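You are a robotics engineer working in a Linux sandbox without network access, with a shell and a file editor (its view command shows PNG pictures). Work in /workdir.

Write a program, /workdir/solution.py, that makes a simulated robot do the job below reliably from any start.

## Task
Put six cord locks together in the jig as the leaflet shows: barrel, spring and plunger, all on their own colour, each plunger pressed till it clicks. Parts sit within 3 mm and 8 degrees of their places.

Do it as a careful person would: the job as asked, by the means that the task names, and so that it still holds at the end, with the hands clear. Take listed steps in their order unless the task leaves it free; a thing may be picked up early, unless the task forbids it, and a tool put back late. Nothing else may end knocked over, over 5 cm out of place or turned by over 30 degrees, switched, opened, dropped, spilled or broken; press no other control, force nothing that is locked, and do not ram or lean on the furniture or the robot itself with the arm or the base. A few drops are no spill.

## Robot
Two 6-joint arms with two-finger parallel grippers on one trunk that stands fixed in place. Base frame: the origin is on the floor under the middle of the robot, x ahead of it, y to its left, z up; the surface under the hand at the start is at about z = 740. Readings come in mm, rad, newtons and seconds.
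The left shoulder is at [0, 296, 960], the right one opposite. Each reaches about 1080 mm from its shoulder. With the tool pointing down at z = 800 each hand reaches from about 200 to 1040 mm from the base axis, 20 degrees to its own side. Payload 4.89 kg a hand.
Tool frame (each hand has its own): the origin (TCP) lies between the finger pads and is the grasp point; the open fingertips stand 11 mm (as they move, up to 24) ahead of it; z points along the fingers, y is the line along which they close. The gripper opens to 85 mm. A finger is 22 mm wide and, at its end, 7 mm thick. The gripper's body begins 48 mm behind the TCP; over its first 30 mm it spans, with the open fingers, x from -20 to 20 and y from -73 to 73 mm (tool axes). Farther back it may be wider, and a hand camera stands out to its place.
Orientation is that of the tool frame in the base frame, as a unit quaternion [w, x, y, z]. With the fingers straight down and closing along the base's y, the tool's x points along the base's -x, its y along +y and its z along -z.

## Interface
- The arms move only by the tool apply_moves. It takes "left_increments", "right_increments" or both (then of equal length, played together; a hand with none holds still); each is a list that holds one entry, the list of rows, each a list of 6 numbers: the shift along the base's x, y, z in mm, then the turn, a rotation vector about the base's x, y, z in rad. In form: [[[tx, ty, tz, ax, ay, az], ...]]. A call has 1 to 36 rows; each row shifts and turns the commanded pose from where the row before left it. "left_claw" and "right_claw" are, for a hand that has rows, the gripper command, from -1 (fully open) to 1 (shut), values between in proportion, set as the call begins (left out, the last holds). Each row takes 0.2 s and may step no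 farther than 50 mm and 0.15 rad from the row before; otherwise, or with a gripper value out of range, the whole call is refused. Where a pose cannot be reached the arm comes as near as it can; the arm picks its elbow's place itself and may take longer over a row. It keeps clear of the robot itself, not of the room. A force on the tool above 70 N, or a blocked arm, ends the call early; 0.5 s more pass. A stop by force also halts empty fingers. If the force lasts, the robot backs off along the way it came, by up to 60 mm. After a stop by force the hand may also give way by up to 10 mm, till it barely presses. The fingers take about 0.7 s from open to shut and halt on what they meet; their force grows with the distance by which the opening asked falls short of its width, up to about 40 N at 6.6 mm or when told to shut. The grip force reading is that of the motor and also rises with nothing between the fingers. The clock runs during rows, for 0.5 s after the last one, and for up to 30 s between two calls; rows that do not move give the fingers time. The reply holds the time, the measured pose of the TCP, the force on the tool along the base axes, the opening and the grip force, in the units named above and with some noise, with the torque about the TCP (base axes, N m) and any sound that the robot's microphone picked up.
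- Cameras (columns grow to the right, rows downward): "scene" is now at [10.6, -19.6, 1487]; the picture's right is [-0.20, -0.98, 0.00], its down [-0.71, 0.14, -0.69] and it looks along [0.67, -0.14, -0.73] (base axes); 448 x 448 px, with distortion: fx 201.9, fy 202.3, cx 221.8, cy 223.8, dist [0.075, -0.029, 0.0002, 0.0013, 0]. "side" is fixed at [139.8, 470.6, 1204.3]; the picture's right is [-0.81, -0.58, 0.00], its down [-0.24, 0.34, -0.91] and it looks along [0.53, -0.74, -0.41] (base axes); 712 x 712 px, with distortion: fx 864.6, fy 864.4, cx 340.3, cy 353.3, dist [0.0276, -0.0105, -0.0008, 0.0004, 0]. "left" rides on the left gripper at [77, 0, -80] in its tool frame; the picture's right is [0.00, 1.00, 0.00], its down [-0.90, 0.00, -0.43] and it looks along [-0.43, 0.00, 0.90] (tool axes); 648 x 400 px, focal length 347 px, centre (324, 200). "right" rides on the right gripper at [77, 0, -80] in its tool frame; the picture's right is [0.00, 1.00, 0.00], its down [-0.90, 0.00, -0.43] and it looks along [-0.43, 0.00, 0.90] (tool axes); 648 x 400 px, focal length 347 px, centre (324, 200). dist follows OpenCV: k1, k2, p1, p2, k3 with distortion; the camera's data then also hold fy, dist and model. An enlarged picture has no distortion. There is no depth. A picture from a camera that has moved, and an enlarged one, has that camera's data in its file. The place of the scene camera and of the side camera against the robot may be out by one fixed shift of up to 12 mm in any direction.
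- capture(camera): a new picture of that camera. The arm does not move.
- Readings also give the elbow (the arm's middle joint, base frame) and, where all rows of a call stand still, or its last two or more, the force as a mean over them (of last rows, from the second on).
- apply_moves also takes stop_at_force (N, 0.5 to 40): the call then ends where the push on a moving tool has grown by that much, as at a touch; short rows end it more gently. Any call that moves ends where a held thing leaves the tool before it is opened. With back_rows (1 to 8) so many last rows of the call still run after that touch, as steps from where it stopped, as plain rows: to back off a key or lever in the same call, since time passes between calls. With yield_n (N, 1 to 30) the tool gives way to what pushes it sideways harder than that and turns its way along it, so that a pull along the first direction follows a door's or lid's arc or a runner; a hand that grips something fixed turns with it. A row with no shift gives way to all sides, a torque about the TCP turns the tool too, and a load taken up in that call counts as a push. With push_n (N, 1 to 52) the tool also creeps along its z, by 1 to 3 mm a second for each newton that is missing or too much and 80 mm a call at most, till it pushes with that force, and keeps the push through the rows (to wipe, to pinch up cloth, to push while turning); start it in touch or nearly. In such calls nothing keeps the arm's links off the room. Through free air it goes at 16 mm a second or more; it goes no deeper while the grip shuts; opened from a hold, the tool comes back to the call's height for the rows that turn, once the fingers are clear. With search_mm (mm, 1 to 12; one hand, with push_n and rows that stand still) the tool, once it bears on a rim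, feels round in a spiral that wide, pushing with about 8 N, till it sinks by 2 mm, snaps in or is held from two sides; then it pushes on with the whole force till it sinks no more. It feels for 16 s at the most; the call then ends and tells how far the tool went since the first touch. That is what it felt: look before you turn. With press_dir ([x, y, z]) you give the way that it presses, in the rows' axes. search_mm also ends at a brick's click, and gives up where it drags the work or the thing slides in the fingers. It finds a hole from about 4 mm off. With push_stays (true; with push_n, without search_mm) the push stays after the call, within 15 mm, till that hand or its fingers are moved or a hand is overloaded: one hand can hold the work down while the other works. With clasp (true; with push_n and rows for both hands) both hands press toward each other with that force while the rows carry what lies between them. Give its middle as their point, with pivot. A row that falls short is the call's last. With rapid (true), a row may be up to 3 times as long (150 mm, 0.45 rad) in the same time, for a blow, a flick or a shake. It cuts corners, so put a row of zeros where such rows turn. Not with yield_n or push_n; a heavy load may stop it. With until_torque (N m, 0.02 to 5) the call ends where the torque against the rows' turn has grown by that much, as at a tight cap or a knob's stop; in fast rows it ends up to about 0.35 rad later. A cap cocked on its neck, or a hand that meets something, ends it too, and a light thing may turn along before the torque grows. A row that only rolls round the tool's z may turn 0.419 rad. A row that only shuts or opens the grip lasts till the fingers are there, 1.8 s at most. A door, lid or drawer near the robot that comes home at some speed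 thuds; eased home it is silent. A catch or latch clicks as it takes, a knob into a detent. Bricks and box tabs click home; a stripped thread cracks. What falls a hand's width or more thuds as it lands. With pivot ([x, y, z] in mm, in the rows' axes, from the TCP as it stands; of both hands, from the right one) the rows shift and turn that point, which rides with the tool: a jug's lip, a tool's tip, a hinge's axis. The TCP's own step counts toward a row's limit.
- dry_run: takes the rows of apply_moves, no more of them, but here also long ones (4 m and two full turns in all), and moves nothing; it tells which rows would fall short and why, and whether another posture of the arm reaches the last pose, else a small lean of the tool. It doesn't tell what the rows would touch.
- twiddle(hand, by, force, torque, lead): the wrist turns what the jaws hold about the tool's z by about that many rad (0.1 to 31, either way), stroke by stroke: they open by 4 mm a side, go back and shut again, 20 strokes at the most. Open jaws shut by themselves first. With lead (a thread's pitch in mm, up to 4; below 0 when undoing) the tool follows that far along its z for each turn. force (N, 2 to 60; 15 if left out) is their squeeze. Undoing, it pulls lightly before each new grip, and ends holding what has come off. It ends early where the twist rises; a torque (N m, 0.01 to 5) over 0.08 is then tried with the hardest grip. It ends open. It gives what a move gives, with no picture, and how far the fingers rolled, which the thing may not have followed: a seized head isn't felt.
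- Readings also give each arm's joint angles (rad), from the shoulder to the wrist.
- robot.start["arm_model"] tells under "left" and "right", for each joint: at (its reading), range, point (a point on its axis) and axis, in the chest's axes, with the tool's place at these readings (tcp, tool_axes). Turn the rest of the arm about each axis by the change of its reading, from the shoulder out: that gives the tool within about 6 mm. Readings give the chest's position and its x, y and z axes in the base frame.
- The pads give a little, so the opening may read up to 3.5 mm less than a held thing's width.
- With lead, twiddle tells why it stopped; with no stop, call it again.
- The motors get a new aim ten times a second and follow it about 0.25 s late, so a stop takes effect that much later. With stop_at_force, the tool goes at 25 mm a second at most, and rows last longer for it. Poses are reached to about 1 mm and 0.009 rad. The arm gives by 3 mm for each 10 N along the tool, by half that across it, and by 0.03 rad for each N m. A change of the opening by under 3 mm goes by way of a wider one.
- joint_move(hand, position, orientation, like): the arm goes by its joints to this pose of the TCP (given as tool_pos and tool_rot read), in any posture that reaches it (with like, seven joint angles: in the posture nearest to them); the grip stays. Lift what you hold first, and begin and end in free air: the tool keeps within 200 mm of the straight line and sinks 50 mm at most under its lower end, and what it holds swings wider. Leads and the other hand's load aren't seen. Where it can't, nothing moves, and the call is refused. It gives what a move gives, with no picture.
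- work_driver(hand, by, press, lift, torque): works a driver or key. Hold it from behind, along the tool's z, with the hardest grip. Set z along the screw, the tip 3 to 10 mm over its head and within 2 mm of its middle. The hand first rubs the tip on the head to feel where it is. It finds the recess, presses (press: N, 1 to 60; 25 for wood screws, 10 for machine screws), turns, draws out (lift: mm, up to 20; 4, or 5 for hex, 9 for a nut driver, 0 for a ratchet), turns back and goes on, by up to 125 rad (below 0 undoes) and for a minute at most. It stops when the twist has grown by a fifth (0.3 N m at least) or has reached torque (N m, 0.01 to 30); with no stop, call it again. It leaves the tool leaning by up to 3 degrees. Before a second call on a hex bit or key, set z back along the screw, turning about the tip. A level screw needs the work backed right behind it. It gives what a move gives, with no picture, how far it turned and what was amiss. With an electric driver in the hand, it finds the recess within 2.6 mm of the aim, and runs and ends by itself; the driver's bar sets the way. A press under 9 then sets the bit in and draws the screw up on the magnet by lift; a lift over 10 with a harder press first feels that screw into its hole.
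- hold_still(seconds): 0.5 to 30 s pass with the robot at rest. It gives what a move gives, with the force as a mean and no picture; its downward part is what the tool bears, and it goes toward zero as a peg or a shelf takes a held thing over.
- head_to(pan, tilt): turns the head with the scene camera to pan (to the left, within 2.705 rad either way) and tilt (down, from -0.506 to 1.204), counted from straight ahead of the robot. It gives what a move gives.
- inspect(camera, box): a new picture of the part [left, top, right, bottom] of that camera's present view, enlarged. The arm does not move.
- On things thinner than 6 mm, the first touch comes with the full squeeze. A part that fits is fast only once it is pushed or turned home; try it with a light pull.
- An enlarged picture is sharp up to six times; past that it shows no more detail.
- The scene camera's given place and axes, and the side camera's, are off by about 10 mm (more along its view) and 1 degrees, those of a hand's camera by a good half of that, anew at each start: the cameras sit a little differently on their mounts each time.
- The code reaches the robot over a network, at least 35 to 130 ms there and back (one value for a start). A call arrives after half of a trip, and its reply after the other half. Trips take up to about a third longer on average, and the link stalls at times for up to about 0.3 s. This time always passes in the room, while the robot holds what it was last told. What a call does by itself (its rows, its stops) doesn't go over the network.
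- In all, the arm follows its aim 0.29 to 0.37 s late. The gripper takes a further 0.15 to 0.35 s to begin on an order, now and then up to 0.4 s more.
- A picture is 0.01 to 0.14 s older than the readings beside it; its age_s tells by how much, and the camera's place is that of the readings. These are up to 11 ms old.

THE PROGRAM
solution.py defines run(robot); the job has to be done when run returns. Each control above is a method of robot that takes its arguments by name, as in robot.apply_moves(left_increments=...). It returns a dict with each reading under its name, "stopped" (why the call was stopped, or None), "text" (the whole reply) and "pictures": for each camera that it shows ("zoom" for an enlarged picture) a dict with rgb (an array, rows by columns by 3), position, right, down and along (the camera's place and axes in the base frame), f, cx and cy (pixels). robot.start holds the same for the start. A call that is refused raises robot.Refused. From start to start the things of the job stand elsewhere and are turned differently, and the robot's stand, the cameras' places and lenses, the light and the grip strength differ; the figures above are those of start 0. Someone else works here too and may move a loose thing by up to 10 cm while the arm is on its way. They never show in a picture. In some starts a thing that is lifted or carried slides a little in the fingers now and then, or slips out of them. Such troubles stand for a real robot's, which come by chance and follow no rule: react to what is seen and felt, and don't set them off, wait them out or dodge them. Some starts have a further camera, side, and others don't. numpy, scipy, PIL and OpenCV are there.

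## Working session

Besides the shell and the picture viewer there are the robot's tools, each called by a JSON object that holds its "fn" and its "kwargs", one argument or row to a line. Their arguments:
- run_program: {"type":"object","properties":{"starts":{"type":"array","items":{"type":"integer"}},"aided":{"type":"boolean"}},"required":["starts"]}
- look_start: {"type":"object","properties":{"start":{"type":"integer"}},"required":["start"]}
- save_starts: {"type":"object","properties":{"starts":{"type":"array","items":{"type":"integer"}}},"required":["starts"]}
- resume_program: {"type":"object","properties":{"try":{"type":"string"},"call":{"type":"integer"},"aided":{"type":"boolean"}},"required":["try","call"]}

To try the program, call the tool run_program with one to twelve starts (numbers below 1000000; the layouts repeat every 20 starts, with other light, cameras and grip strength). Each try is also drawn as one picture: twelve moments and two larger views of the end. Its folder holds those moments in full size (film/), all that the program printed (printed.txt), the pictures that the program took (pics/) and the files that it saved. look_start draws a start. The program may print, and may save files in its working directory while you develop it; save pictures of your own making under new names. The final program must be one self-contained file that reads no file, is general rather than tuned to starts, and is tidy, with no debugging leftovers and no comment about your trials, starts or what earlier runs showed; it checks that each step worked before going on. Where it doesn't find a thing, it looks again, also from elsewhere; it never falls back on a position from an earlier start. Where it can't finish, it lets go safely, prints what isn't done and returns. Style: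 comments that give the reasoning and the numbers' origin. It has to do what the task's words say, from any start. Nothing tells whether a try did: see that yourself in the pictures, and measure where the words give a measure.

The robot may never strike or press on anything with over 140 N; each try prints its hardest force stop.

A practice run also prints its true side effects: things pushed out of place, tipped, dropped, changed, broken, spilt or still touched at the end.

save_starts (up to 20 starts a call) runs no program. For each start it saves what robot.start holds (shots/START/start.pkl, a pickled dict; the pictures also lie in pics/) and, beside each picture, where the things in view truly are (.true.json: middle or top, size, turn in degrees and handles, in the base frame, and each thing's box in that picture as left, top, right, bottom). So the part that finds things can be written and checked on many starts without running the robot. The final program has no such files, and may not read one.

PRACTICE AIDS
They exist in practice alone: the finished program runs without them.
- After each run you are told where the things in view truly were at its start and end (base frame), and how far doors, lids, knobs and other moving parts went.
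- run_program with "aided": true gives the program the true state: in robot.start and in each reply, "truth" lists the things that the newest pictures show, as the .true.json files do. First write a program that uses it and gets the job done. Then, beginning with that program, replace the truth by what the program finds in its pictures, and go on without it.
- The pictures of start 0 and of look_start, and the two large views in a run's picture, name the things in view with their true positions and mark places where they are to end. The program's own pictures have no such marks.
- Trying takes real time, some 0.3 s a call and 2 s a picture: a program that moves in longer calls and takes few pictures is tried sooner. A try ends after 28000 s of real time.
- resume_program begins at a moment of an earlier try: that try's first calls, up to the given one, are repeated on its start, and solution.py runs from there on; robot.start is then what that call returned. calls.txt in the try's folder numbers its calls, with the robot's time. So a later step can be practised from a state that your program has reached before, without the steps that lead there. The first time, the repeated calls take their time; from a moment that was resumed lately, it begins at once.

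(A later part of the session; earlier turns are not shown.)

```bash
cd /workdir; ls; wc -l src/*.py; cat tools/build.sh; cat src/70_job.py
```

```text
core.py
pics
runs
shots
solution.py
src
start0
tmp
tools
  125 src/10_base.py
  244 src/20_hand.py
  146 src/30_jig.py
   86 src/40_parts.py
  214 src/45_seeing.py
  142 src/50_bench.py
  239 src/60_plan.py
  426 src/70_job.py
 1622 total
#!/bin/bash
cd /workdir
python3 - "$@" <<'P'
import sys,glob
parts=[open(f).read().strip('\n') for f in sorted(glob.glob('src/[0-9]*.py'))]
open('core.py','w').write('\n\n\n'.join(parts)+'\n')
parts+=[open(f).read().strip('\n') for f in sys.argv[1:]]
open('solution.py','w').write('\n\n\n'.join(parts)+'\n')
P
python3 -c "import solution"
# ------------------------------------------------------------------------------------------- the job

class Missed(Exception):
    """A step did not work; the parts may no longer be where they were seen."""


@dataclass(eq=False)
class Lock:
    colour: str
    pocket: np.ndarray
    has: int = 0  # how many of its parts are in

    def part(self, shape):
        """A part as it sits in this lock."""
        return Part(shape, "steel" if shape is SPRING else self.colour, shifted(self.pocket, shape.seated * UP))

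    def lacks(self):
        return [self.part(shape) for shape in STEPS[self.has:]]


def read_labels(picture, jig):
    """The six locks to be made, each of the colour of the label beside its pocket."""
    locks = []
    for y in POCKET_COLUMNS:
        points = level_grid(jig, (-5, 5), (y - 20, y + 20), JIG_TOP, 1)
        shades = picture.sample(picture.shades, points)
        colour = max(COLOURS, key=lambda colour: np.nanmean(likeness(shades, colour)))
        locks += [Lock(colour, jig @ flat_pose(x, y, 0, 90 * DEG)) for x in POCKET_ROWS]
    if {lock.colour for lock in locks} != set(COLOURS):
        raise Stuck("the jig's labels could not be read")
    return locks


class Job:
    def __init__(self, hand):
        self.hand = hand
        self.held = None  # the part in the fingers, in the tool's frame
        self.gripped = 0.0  # the fingers' opening on it
        jig, picture = calibrate(hand, spot_jig(hand.robot))
        self.locks = read_labels(picture, jig)
        overviews = []
        for yaw in (-90, 0):
            hand.move(tool_pose(to_world(jig, 330 * UP), yaw * DEG), rest=2)
            overviews.append(hand.picture())
        self.bench = Bench(jig, overviews)
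        self.planner = Planner(hand, self.bench)

    def record(self, lock, count):
        lock.has = count
        self.bench.seated = [lock.part(shape) for lock in self.locks for shape in STEPS[:lock.has]]

    # ---- moving

    def mind_grip(self):
        before, self.gripped = self.gripped, self.hand.opening
        if self.held is not None and abs(self.gripped - before) > 2.5:
            raise Missed(f"the {self.held} has slipped")

    def follow(self, *legs, rest=0):
        arrived = self.hand.follow(*legs, rest=rest)
        self.mind_grip()
        if not arrived:
            raise Missed(f"the hand was stopped ({self.hand.reply['stopped']})")

    def rise(self):
        goal = self.planner.above(self.hand.pose, self.hand.opening)
        if goal[2, 3] - self.hand.pose[2, 3] > 5:
            self.follow(self.hand.linkage.path(self.hand.pose, goal))

    def travel(self, goal):
        self.follow(*self.planner.route(goal), rest=2)

    def lower(self, position, force=4, step=5):
        """Go to a position below, ready to stop at a touch. Gives how far above it a touch came."""
        touched = self.hand.feel(position - self.hand.pose[:3, 3], force, step)
        self.mind_grip()
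        return self.hand.pose[2, 3] - position[2] if touched else 0.0

    def hover(self, position, tolerance):
        if self.lower(position) > 5:
            raise Missed("something is in the hand's way")
        self.hand.settle(position, tolerance)
        self.mind_grip()

    # ---- looking

    def close_up(self, point, colour):
        """An enlarged picture without the seated parts that hide, or could pass for, a part at a point."""
        picture = self.hand.picture(point, 70 if colour == "steel" else 105)
        for part in self.bench.seated:
            nearer = np.linalg.norm((part.middle - picture.eye)[:2]) < np.linalg.norm((point - picture.eye)[:2])
            if part.shape is not SPRING and (nearer or part.colour == colour):
                picture.hide(to_world(part.pose, part.shape.points), 1)
        return picture

    def examine(self, spot, colour):
        """The part of a colour at a spot, from two close views or, in doubt, four; None if there is none."""
        bench, pictures, part, share = self.bench, [], None, 0.0
        while len(pictures) < 2 or len(pictures) < 4 and LIKELY < share < SURE:
            tool = self.planner.viewpoint(spot, pictures)
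            if tool is None:
                break
            self.travel(tool)
            pictures.append(self.close_up(spot, colour))
            if len(pictures) % 2 == 0:
                part, share = recognise(pictures, colour, spot, bench.height)
        if share < ENOUGH or bench.solid_distance(to_world(part.pose, part.shape.points)).min() < -3:
            return None
        # The table's height is known better than a part's; all other floors are at least 4 mm higher.
        gap = part.foot - bench.height
        return part.at(shifted(part.pose, -gap * UP)) if gap < 2 else part

    def missing(self):
        """The names of the parts that are still needed and have not been found."""
        needed = Counter(str(part) for lock in self.locks for part in lock.lacks())
        return list((needed - Counter(map(str, self.bench.loose))).elements())

    def survey(self, shift, yaw):
        """Overlapping pictures of the whole bench, from 250 mm above it."""
        pictures = []
        for lane, y in enumerate((-225, -70, 90, 255)):
            for x in (-175, -55, 65)[::-1 if lane % 2 else 1]:
                tools = (tool_pose(to_world(self.bench.jig, np.add(shift, (x * inward, y * inward, 170))), yaw)
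                         for inward in (1, 0.9, 0.8, 0.7))
                tool = next((tool for tool in tools if self.planner.reaches(tool, OPEN)), None)
                if tool is not None:
                    self.travel(tool)
                    pictures.append(self.hand.picture())
        for picture, part in product(pictures, self.bench.seated):
            picture.hide(to_world(part.pose, part.shape.points), 2)
        return pictures

    def take_stock(self):
        """Find the loose parts. While some are missing, look again from other places."""
        bench = self.bench
        self.hand.set_opening(OPEN)
        for shift, yaw in (((0, 0, 0), 0), ((-50, 60, 0), 0), ((-20, 20, 0), 90 * DEG)):
            pictures = self.survey(shift, yaw)
            bench.map_table(pictures)
            for colour in bench.usual:
                for spot in bench.spots(pictures, colour)[:20]:
                    known = any(part.colour == colour and part.distance(spot) < 3 for part in bench.loose)
                    if not known and any(name.startswith(colour) for name in self.missing()):
                        bench.add(self.examine(spot, colour))
            bench.map_clutter(pictures)
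            if not self.missing():
                break

    def check(self, lock):
        """Look into a lock from above, take out what sits amiss, and note which parts are in."""
        mouth = to_world(lock.pocket, RIM * UP)
        for _ in range(3):
            tool = self.planner.overhead(mouth)
            if tool is None:
                raise Stuck("the arm can't bring its camera over the jig")
            self.travel(tool)
            picture = self.hand.picture(mouth, 50)
            barrel = confirm(lock.part(BARREL), picture, 1.5)
            content = barrel and look_into(barrel, picture)
            if content in ("nothing", "spring"):
                return self.record(lock, 1 + (content == "spring"))
            if content and not lock.lacks():  # its plunger has clicked
                return None
            if not lock.lacks() or not self.uncover(lock) and not content:
                break
        return self.record(lock, 0)

    # ---- handling

    def pick(self, grasp):
        """Close the fingers on a part."""
        hand, part = self.hand, grasp.part
        self.bench.loose.remove(part)
        hand.set_opening(grasp.opening)
        self.travel(self.planner.above(part.pose @ grasp.hold, grasp.opening))
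        part = confirm(part, self.close_up(part.middle, part.colour), 2.5)
        if part is None:
            raise Missed(f"the {grasp.part} is no longer where it was")
        tool = part.pose @ grasp.hold
        top = to_world(part.pose, part.shape.points)[:, 2].max() - self.bench.height
        self.hover(tool[:3, 3] + (top + 5 - self.planner.height(tool, grasp.opening)) * UP, 0.9)
        if self.lower(tool[:3, 3], step=2) > 3:
            raise Missed(f"the fingers met something beside the {part}")
        hand.settle(tool[:3, 3], 0.9)
        hand.set_opening(0)
        if not -3.5 < hand.opening - grasp.width < 2:  # the pads give by up to 3.5 mm
            raise Missed(f"the {part} is not in the fingers")
        self.take(part, grasp.hold)

    def take(self, part, hold):
        """Note how a part sits in the fingers, which centre it and turn it true as they shut."""
        self.held, self.gripped = part.at(np.linalg.inv(self.hand.pose) @ part.pose), self.hand.opening
        self.held.pose[:3, :3], self.held.pose[1, 3] = hold[:3, :3].T, 0

    def carry(self, goal):
        """Bring the held part over a pose. Gives the position of the tool with the part in that pose."""
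        tool = goal @ np.linalg.inv(self.held.pose)
        self.rise()
        self.travel(self.planner.above(tool, self.hand.opening))
        return tool[:3, 3]

    def let_go(self):
        self.held = None
        self.hand.set_opening(self.hand.opening + 7)
        self.rise()

    def set_down(self, goal):
        """Put the held part on the table, by feel, and see how it has come to rest."""
        position = self.carry(goal)
        if not self.lower(position + 7 * UP):
            self.lower(position - 15 * UP, force=2.5, step=1)
        spot, colour = to_world(self.hand.pose, self.held.middle), self.held.colour
        self.let_go()
        self.hand.set_opening(OPEN)
        part = self.examine(spot, colour)
        if part is None:
            raise Missed("a part is not where it was put down")
        part.parked = part.tilt < 10 * DEG
        self.bench.add(part)

    def put_back(self):
        """Put the held part on a free place, the way up that it hangs."""
        planner, opening = self.planner, self.hand.opening
        part, hold = self.held.at(self.hand.pose @ self.held.pose), np.linalg.inv(self.held.pose)
        goals = [goal for goal in resting_poses(part, part.tilt, planner.free_places())
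                 if planner.reaches(goal @ hold, opening + 7)]
        if not goals:
            raise Stuck(f"the {part} can't be put back")
        self.set_down(max(goals, key=lambda goal: min(planner.room(goal @ hold, opening, opening + 7, None), 5)
                          - planner.effort(goal @ hold)))

    def scoop(self, spring, tool):
        """Lift a spring out of the pocket that it lies in, and lay it on the jig beside that."""
        hand, bench = self.hand, self.bench
        bench.loose.remove(spring)
        places = to_world(bench.jig, lattice((-20, 20), (-26, 26), JIG_TOP + 5))
        place = places[np.argmin(np.linalg.norm(places - spring.middle, axis=1)
                                 + [100 * any(part.distance(place) < 25 for part in bench.loose) for place in places])]
        x, y, _ = place - to_world(tool, (0, 0, tip_depth(0)))
        hand.set_opening(11)
        self.travel(self.planner.above(tool, hand.opening))
        self.hover(tool[:3, 3], 0.45)
        self.lower(tool[:3, 3] - 16 * UP, force=8, step=1)
        hand.send([(0, 0, -1.5, 0, 0, 0)] * 4 + [np.zeros(6)] * 2)  # about 15 N wedge the corners in
        hand.set_opening(7.8)  # a harder squeeze would pop the spring out of so slight a hold
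        hand.send([np.zeros(6)] * 2 + [(0, 0, 0.9, 0, 0, 0)] * 22)
        self.follow([shifted(tool, (x * share, y * share, 4)) for share in np.linspace(0, 1, 12)])
        self.lower(tool[:3, 3] + (x, y, -3), force=2.5, step=1)
        self.let_go()
        hand.set_opening(OPEN)
        if not bench.add(self.examine(place, "steel") or self.examine(spring.middle, "steel")):
            raise Missed("a spring has got away")

    def move_aside(self, part):
        """Move a part toward a free place. Tells whether there was a way to take hold of it."""
        grasp = self.planner.ferry(part)
        if grasp:
            self.pick(grasp)
            self.set_down(grasp.goal)
            return True
        for lock in self.locks:
            sunk = part.shape is SPRING and lock.has == 0 and lock.part(BARREL).distance(part.middle) < 0
            tool = self.planner.scoop(part, lock.pocket) if sunk else None
            if tool is not None:
                self.scoop(part, tool)
                return True
        return False

    def uncover(self, lock):
        """Pinch just over a barrel's rim, and put aside what sticks out of it. Tells whether anything did."""
        hand = self.hand
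        hand.set_opening(38)
        tool = tool_pose(to_world(lock.pocket, (RIM + 1.5 + tip_depth(0)) * UP), yaw_of(lock.pocket))
        self.travel(self.planner.above(tool, hand.opening))
        self.lower(tool[:3, 3], step=2)
        hand.set_opening(0)
        if hand.opening < 4:
            self.jog(tool[:3, 3] - 12 * UP)
            return False
        part = lock.part(PLUNGER if hand.opening > 13 else SPRING)
        self.take(part.at(shifted(lock.pocket, RIM * UP)), np.linalg.inv(lock.pocket) @ tool)
        self.put_back()
        return True

    def jog(self, position):
        """Rattle a barrel in its 10 mm deep pocket, so that a spring on the edge of its well drops in."""
        hand = self.hand
        hand.set_opening(34)
        if not self.lower(position, step=2):
            hand.set_opening(0)
            along = 1.5 * hand.pose[:3, 0]
            hand.send([np.r_[shift, 0, 0, 0] for shift in (5 * UP, along, -2 * along, 2 * along, -2 * along, along)])
        self.let_go()

    def insert(self, shape, home):
        """Bring the held part from just over its seat into it. Tells whether it got there."""
        hand = self.hand
        if shape is SPRING:
            # The fingers don't fit into the barrel: they stop over its rim, and the spring drops.
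            home = np.r_[home[:2], self.bench.height + RIM + 1.5 + tip_depth(shape.width)]
            if self.lower(home, step=1) > 2:
                return False
            hand.settle(home, 0.45)
            return True
        # The arm gives by 3 mm for each 10 N, so the aim lies beyond the seat. A plunger clicks at 5 N.
        hand.heard = ""
        for force in (10, 20):
            short = self.lower(home - 9 * UP, force, step=1) - 9
            if "snap" in hand.heard if shape is PLUNGER else short < 2.5:
                return True
        return False

    def fit(self, grasp, lock):
        """Put a part into its place in a lock."""
        hand, shape = self.hand, grasp.part.shape
        self.pick(grasp)
        before = hand.picture(to_world(hand.pose, self.held.middle), 60)
        home = self.carry(grasp.goal)
        edge = JIG_TOP if shape is BARREL else RIM
        over = home + (self.bench.height + edge + 5 - grasp.part.at(grasp.goal).foot) * UP
        self.hover(over, 0.6)
        if slide(self.held, before, hand.picture(to_world(hand.pose, self.held.middle), 60)) > 1.9:
            print(f"The {grasp.part} has slid in the fingers and is taken afresh.")
            return self.put_back()
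        if not self.insert(shape, home):
            raise Missed(f"the {grasp.part} does not go into its place")
        self.let_go()
        step = lock.has + 1
        self.record(lock, step)
        self.check(lock)
        if lock.has < step:
            raise Missed(f"the {grasp.part} is not in its place")

    # ---- the order of work

    def advance(self, locks):
        """Put the next part into one of some locks, or move a part so that this becomes possible."""
        bench = self.bench
        nearest = sorted(bench.loose, key=lambda part: np.linalg.norm(part.middle - bench.jig[:3, 3]))
        # The jig is cleared first, while there is the most room on it.
        hindering = [part for part in nearest if any(part.gap(lock.part(BARREL)) < 12 for lock in locks)]
        if any(map(self.move_aside, sorted(hindering, key=lambda part: -part.foot))):
            return True
        awkward = []
        for lock in locks:
            if any(part.gap(lock.part(BARREL)) < 2 for part in hindering):
                continue
            place = lock.lacks()[0]
            if place.shape is SPRING:
                goals = [shifted(lock.pocket, (RIM + 4) * UP) @ attitude(yaw, 0) for yaw in range(0, 360, 15)]
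            else:
                goals = [place.pose @ attitude(yaw, 0) for yaw in (0, 180)]
            for part in (part for part in nearest if str(part) == str(place)):
                grasp = part.tilt < 10 * DEG and self.planner.grasp(part, goals, exact=True)
                if grasp:
                    self.fit(grasp, lock)
                    return True
                awkward.append(part)
        # What lies down or is hard to get at goes to a free place; failing that, what stands near it does.
        neighbours = [part for part in nearest if any(part.gap(other) < 40 for other in awkward + hindering)]
        return any(self.move_aside(part) for part in dict.fromkeys(awkward + neighbours)
                   if not part.parked and part not in hindering)

    def recover(self):
        """Empty the hand, then see what is in the unfinished locks and what lies about."""
        if self.held is not None and self.hand.opening > 4:
            self.put_back()
        self.let_go()
        for lock in self.locks:
            if 0 < lock.has < len(STEPS):
                self.check(lock)
        self.take_stock()

    def work(self):
        """All barrels, then all springs, then all plungers, as the leaflet has it."""
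        locks, unsure, dead_ends = self.locks, True, Counter()
        for _ in range(70):  # 18 parts, each moved up to three times, and some mishaps
            locks = [lock for lock in locks if lock.lacks()]
            if not locks:
                break
            due = [lock for lock in locks if lock.has == min(lock.has for lock in locks)]
            try:
                if unsure:
                    self.recover()
                    unsure = False
                elif not self.advance(due):
                    # Forget what was seen and look afresh, twice; then go on with the other locks.
                    dead_ends.update(due)
                    locks = [lock for lock in locks if dead_ends[lock] < 3]
                    self.bench.loose, unsure = [], True
            except Missed as mishap:
                print(f"Looking again, as {mishap}.")
                unsure = True
        for lock in self.locks:
            if not lock.lacks():
                self.check(lock)

    def withdraw(self):
        """Leave the hand empty and well above the bench."""
        if self.held is not None:
            self.lower(np.r_[self.hand.pose[:2, 3], self.bench.height], force=3, step=2)
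        self.let_go()
        self.travel(tool_pose(to_world(self.bench.jig, (-60, 0, 250)), 0))


def park_left(robot):
    """Put the left hand beside its shoulder, out of the right arm's way."""
    shift = np.array([350, 520, 1100]) - robot.start["left_tool_pos"]
    rows = int(np.linalg.norm(shift) / 35) + 1
    robot.apply_moves(left_increments=[[[*(shift / rows).tolist(), 0, 0, 0]] * rows])


def run(robot):
    try:
        park_left(robot)
        job = Job(Hand(robot))
    except (Stuck, robot.Refused) as reason:
        print(f"Nothing is done: {reason}.")
        return
    for task in (job.work, job.withdraw):
        try:
            task()
        except (Stuck, Missed, robot.Refused) as reason:
            print(f"Stopped: {reason}.")
    lacking = [f"the {part.shape.name} of a {lock.colour} lock" for lock in job.locks for part in lock.lacks()]
    print("Not done: " + ", ".join(lacking) + "." if lacking else "All six cord locks are put together.")
```

```bash
cd /workdir; cat src/60_plan.py
```

```text
# ----------------------------------------------------------------------------- paths, views and grasps

HEADROOM = 62.0  # over the table; a finished lock, the highest thing on it, measures 57
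CARRY = HEADROOM + 26  # a held barrel hangs 21 mm below the fingertips
LEANS = (0, 15, -15, 25, -25, 35, -35, 40, -40, 45, -45, 50, -50, 55, -55)  # degrees


@dataclass
class Grasp:
    part: Part
    hold: np.ndarray  # the tool's pose in the part's frame
    width: float
    opening: float
    goal: np.ndarray  # the pose that the part is to be brought to
    cost: float = 0.0


def pinches(part, exact):
    """Ways to shut the fingers on a part: (line, width, points of contact 0.5 mm apart, cost)."""
    shape, axis = part.shape, part.pose[:3, 2]
    turns, ways = np.arange(0, 360, 90 if exact else 22.5), []
    if shape is SPRING:  # it is round, so the turns can begin with a level line
        turns = np.arange(0, 360, 15) + np.arctan2(part.pose[2, 1], part.pose[2, 0]) / DEG
    for (length, width, bottom, top, _), turn in product(shape.slabs, turns):
        # Flat sides turn a part true to the fingers. Round ends don't, and held askew it may twist.
        cost = 0 if length == width or turn % 180 == 0 else 0.8 if turn % 90 == 0 else 3
        ways.append(((part.pose @ attitude(turn, 0))[:3, 1], width + (length - width) * abs(np.sin(turn * DEG)),
                     np.arange(bottom + 1, top - 0.9, 0.5)[:, None] * axis, cost))
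    if abs(axis[2]) < 0.5:
        across = within(shape.slabs[0][1] / 2 - 1, 0.5)[:, None] * unit(np.cross(axis, UP))
        ways += [(side * axis, 2 * shape.top, across, 0.8) for side in (-1, 1)]
    return [way for way in ways if abs(way[0][2]) < 0.4]


def tip_height(tools, widths):
    """The height of the lowest corner of the open fingertips, for many tool poses."""
    x, y, z, height = tools[:, 2].T
    return height + tip_depth(20) * z - 11 * abs(x) - (widths / 2 + 11) * abs(y)


def holds_on(part, exact):
    """Ways to hold a part: the tool's poses, the widths gripped, and costs. Exact ones don't lean."""
    points = to_world(part.pose, part.shape.points) - part.middle
    aside, rise, _ = lattice(within(21, 1.5), np.arange(*np.percentile(points[:, 2], (0, 100)), 1.5), 0).T
    found = []
    for (line, width, contact, cost), lean in product(pinches(part, exact), [0] if exact else LEANS):
        level = unit(np.cross(line, UP))
        upward = np.cross(level, line)
        tool = pose_of(turn=lean * DEG * line)
        tool[:3, :3] = tool[:3, :3] @ np.c_[-level, line, -upward]
        tool[:3, 3] = -tip_depth(width) * tool[:3, 2]
        tips = np.outer(aside, level) + np.outer(rise - tip_height(tool[None], width), upward / upward[2])
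        x, _, z = np.moveaxis((contact - tips[:, None]) @ tool[:3, :3], -1, 0)
        shares = np.clip(np.minimum(11 - abs(x), -z) / 4, 0, 1)  # contact counts fully 4 mm inside the pads
        firm = shares.sum(1) / 2
        off_centre = (abs(np.sum(shares * x, 1)) + abs(shares @ contact @ level)) / np.maximum(2 * firm, 1)
        costs = (cost + np.maximum(6 - firm, 0) / 3 + off_centre / 12
                 + abs(points[:, 2].max() - rise - part.shape.grip) / 15)
        # A plunger can be held by its stem only where the fingers stay clear of its head.
        x, _, z = np.moveaxis((points[abs(points @ line) > width / 2 + 0.5] - tips[:, None]) @ tool[:3, :3], -1, 0)
        usable = (firm > 2) & ~np.any((abs(x) < 12) & (z < 1), 1)
        found += [(shifted(tool, part.middle + tip), width, cost) for tip, cost in zip(tips[usable], costs[usable])]
    return map(np.array, zip(*found))


@cache
def viewpoints():
    """Poses that show the origin from 14 to 50 degrees off the vertical, their rays, and costs."""
    leans = [(0, 0)] + [size * DEG * np.array([np.cos(way), np.sin(way)])
                        for size in (15, 30, 45) for way in np.arange(8) * np.pi / 4]
    tools = np.array([viewing_pose(tool_pose((0, 0, 0), yaw, lean), np.zeros(3), distance, across) for
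                      yaw, lean, distance, across in product(np.arange(8) * np.pi / 4, leans, (215, 280), (-170, 0, 170))])
    eyes = (tools @ CAMERA)[:, :3, 3]
    slant = np.arccos(unit(eyes)[:, 2])
    costs = abs(slant - 28 * DEG) + (np.linalg.norm(eyes, axis=1) - 215) / 60
    usable = abs(slant - 32 * DEG) < 18 * DEG
    return tools[usable], unit(eyes)[usable], costs[usable]


def resting_poses(part, tilt, places):
    """Poses, at all yaws, in which a part rests at a tilt on some places."""
    # Turned over about its own x, an upside-down part comes to lie on its flat side.
    axis = unit(np.cross(UP, part.pose[:3, 2])) if 1e-4 < part.tilt < 170 * DEG else part.pose[:3, 0]
    turned = pose_of(turn=(tilt - part.tilt) * axis) @ shifted(part.pose, -part.middle)
    return [flat_pose(*(place - part.at(turned).foot * UP), yaw * DEG) @ turned
            for place, yaw in product(places, range(0, 360, 30))]


class Planner:
    """Chooses poses and paths that the arm reaches without touching anything."""

    def __init__(self, hand, bench):
        self.hand, self.bench = hand, bench

    def fits(self, tool, opening):
        """Whether the arm reaches a pose with its links clear of the table, the wall and the leaflet."""
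        solution = self.hand.linkage.solve(tool)
        if solution is None or any(min(a[2], b[2]) - radius < self.bench.height + HEADROOM
                                   for a, b, radius in solution[1][:-1]):
            return False
        bodies = [(np.linspace(a, b, 6), radius + 10) for a, b, radius in solution[1]]
        bodies.append((to_world(tool, hand_points(round(opening))), 5))
        return all(self.bench.leeway(points) > margin for points, margin in bodies)

    def height(self, tool, opening):
        return to_world(tool, hand_points(round(opening)))[:, 2].min() - self.bench.height

    def above(self, tool, opening):
        """A pose raised to where a held part passes over everything."""
        return shifted(tool, max(CARRY - self.height(tool, opening), 0) * UP)

    def passable(self, start, end, opening):
        return all(self.fits(pose, opening) and self.height(pose, opening) > HEADROOM
                   for pose in self.hand.linkage.path(start, end)[::-1])

    def home(self, tool):
        """The upright pose over the jig with a tool's yaw; the hand can turn freely there."""
        return tool_pose(to_world(self.bench.jig, (-20, 0, CARRY + 30)), yaw_and_lean(tool)[0])

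    def reaches(self, tool, opening):
        return (self.fits(tool, opening) and self.fits(self.home(tool), opening)
                and self.passable(self.home(tool), self.above(tool, opening), opening))

    def route(self, goal):
        """Paths to a pose that the arm reaches: straight if that is clear, else by way of the jig."""
        start, direct = self.hand.pose, self.passable(self.hand.pose, goal, self.hand.opening)
        stops = [start, goal] if direct else [start, self.home(start), self.home(goal), goal]
        return [self.hand.linkage.path(a, b) for a, b in zip(stops, stops[1:])]

    def effort(self, tools):
        """A cost for leaning the tool and, much less, for turning it from where it is."""
        return 3 * np.arccos(np.clip(-tools[..., 2, 2], -1, 1)) - 0.1 * tools[..., :3, 0] @ self.hand.pose[:3, 0]

    def viewpoint(self, point, earlier):
        """A pose that shows a point obliquely and, if the arm can, 35 degrees away from earlier views."""
        tools, rays, costs = viewpoints()
        for picture in earlier:
            apart = np.arccos(np.clip(rays @ unit(picture.eye - point), -1, 1))
            costs = costs + np.interp(apart, np.array([15, 20, 35]) * DEG, (1e3, 3, 0))
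        # Whatever stands within 10 mm of the line of sight may hide something of a part there.
        there = [part for part in self.bench.loose if part.distance(point) < 3]
        clear = np.min([self.bench.room(point + length * rays, there) for length in (22, 30, 40, 52)], 0)
        costs = costs + self.effort(tools) + np.clip(10 - clear, 0, 15) / 3
        for k in np.argsort(costs)[:np.sum(costs < 100)]:
            tool = shifted(tools[k], point)
            if self.height(tool, OPEN) > HEADROOM + 5 and self.reaches(tool, OPEN):
                return tool
        return None

    def room(self, tool, width, opening, part):
        """How near the hand comes to anything but a part while it opens or shuts on it."""
        points = to_world(tool, np.vstack([hand_points(round(width)), hand_points(round(opening))]))
        return self.bench.room(points[points[:, 2] < points[:, 2].min() + HEADROOM + 10], [part]).min()

    def grasp(self, part, goals, exact=False):
        """The best grasp that brings a part to one of some equally tilted poses, or None."""
        tools, widths, costs = holds_on(part, exact)
        holds = np.linalg.inv(part.pose) @ tools
        # At the goal, the part has to meet the floor before the fingers do.
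        usable = tip_height(goals[0] @ holds, widths) > part.at(goals[0]).foot + 0.8
        for ends in (tools, goals[0] @ holds):
            costs = costs + self.effort(ends) / 2
            usable &= (-ends[:, 2, 2] > np.cos(62 * DEG)) & (abs(ends[:, 2, 1]) < 0.4)
            usable &= (ends @ CAMERA)[:, 2, 3] > self.bench.height + 36  # its housing reaches 25 mm lower
        best, least, hopeless = None, np.inf, set()
        for k in np.flatnonzero(usable)[np.argsort(costs[usable])]:
            tool, hold, width, way = tools[k], holds[k], widths[k], tools[k, :3, :3].tobytes()
            if costs[k] >= least or way in hopeless:
                continue
            # Wide open fingers forgive more, narrow ones fit into tighter places.
            cost, opening = min((np.interp(self.room(tool, width, width + play, part), (1.1, 1.2, 4), (1e3, 1.4, 0))
                                 + costs[k] + (14 - play) / 20, width + play) for play in (14, 7))
            if cost < min(least, 100):
                ends = sorted(goals, key=lambda goal: -round((goal @ hold)[:3, 1] @ tool[:3, 1], 3))
                goal = next((goal for goal in (ends if self.reaches(tool, opening) else ())
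                             if self.room(goal @ hold, width, width + 7, part) > 0.5
                             and self.reaches(goal @ hold, width + 7)), None)
                if goal is None:
                    hopeless.add(way)
                else:
                    best, least = Grasp(part, hold, width, opening, goal, cost), cost
        return best

    def free_places(self):
        """Up to three points on bare stretches of the table near the jig, where the hand can work."""
        bench, places = self.bench, []
        points = bench.grid(0)[::5, ::5].reshape(-1, 3)
        free = np.min([bench.read(bench.bare, points), bench.box_distance(points)]
                      + [other.distance(points + 5 * UP) for other in bench.loose], 0)
        score = np.minimum(free, 45) - np.linalg.norm(points - bench.jig[:3, 3], axis=1) / 30
        for point in points[np.argsort(-score)[:300]]:
            if len(places) < 3 and all(np.linalg.norm(point - place) > 60 for place in places):
                if all(self.reaches(tool_pose(point + 40 * UP, yaw * DEG), 45) for yaw in (-90, 0, 90)):
                    places.append(point)
        if not places:
            raise Stuck("there is no free place on the table")
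        return places

    def stand_up(self, part, places):
        """A grasp that stands a part on one of some places, or None. A spring may stand on either end."""
        tilts = (0, np.pi) if part.shape is SPRING and part.tilt > 45 * DEG else (0,)
        grasps = [self.grasp(part, resting_poses(part, tilt, places)) for tilt in tilts]
        return min(filter(None, grasps), key=lambda grasp: grasp.cost, default=None)

    def ferry(self, part):
        """A grasp that stands a part on a free place, or lays it where it can then be stood up; or None."""
        places = self.free_places()
        grasp = self.stand_up(part, places)
        for place in places:
            if grasp is None and part.tilt > 45 * DEG:
                goals = [goal for goal in resting_poses(part, 90 * DEG, [place]) if self.stand_up(part.at(goal), places)]
                grasp = self.grasp(part, goals) if goals else None
        return grasp

    def scoop(self, spring, pocket):
        """A pose with the fingertips' corners 3 mm over a pocket that a spring lies in, or None.

        The fingers are too wide to stand beside the spring. Leant by 45 degrees, and at least 47
        degrees to the pocket's length, their corners reach just below the spring's middle.
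        """
        axis = spring.pose[:3, 2] @ pocket[:3, :3]
        slant = wrapped(np.arctan2(axis[1], axis[0]), np.pi)
        best, most = None, 1.0
        for turn in np.copysign(max(abs(slant), 47 * DEG), slant) + np.array([0, np.pi]):
            tool = flat_pose(0, 0, 0, yaw_of(pocket) + turn) @ tool_pose((0, 0, 0), 0, (0, 45 * DEG))
            corners = to_world(tool, lattice((-11, 11), 0, tip_depth(0)))
            tool = shifted(tool, to_world(pocket, (JIG_TOP + 3) * UP) - corners[corners[:, 2].argmin()])
            points = to_world(tool, hand_points(11))
            room = self.bench.room(points[points[:, 2] > self.bench.height + JIG_TOP + 15] - 9 * UP, [spring]).min()
            if room > most and self.reaches(tool, 18):
                best, most = tool, room
        return best

    def overhead(self, point):
        """A pose that shows a point from straight above, or None."""
        turns = [flat_pose(0, 0, 0, yaw) @ tool_pose((0, 0, 0), 0, (0, 17.3 * DEG))  # 17.3: the ray's own slant
                 for yaw in (yaw_and_lean(self.hand.pose)[0], 0, 90 * DEG, -90 * DEG)]
        tools = [viewing_pose(turned, point, 165) for turned in turns]
        return next((tool for tool in tools if self.reaches(tool, self.hand.opening)), None)
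```

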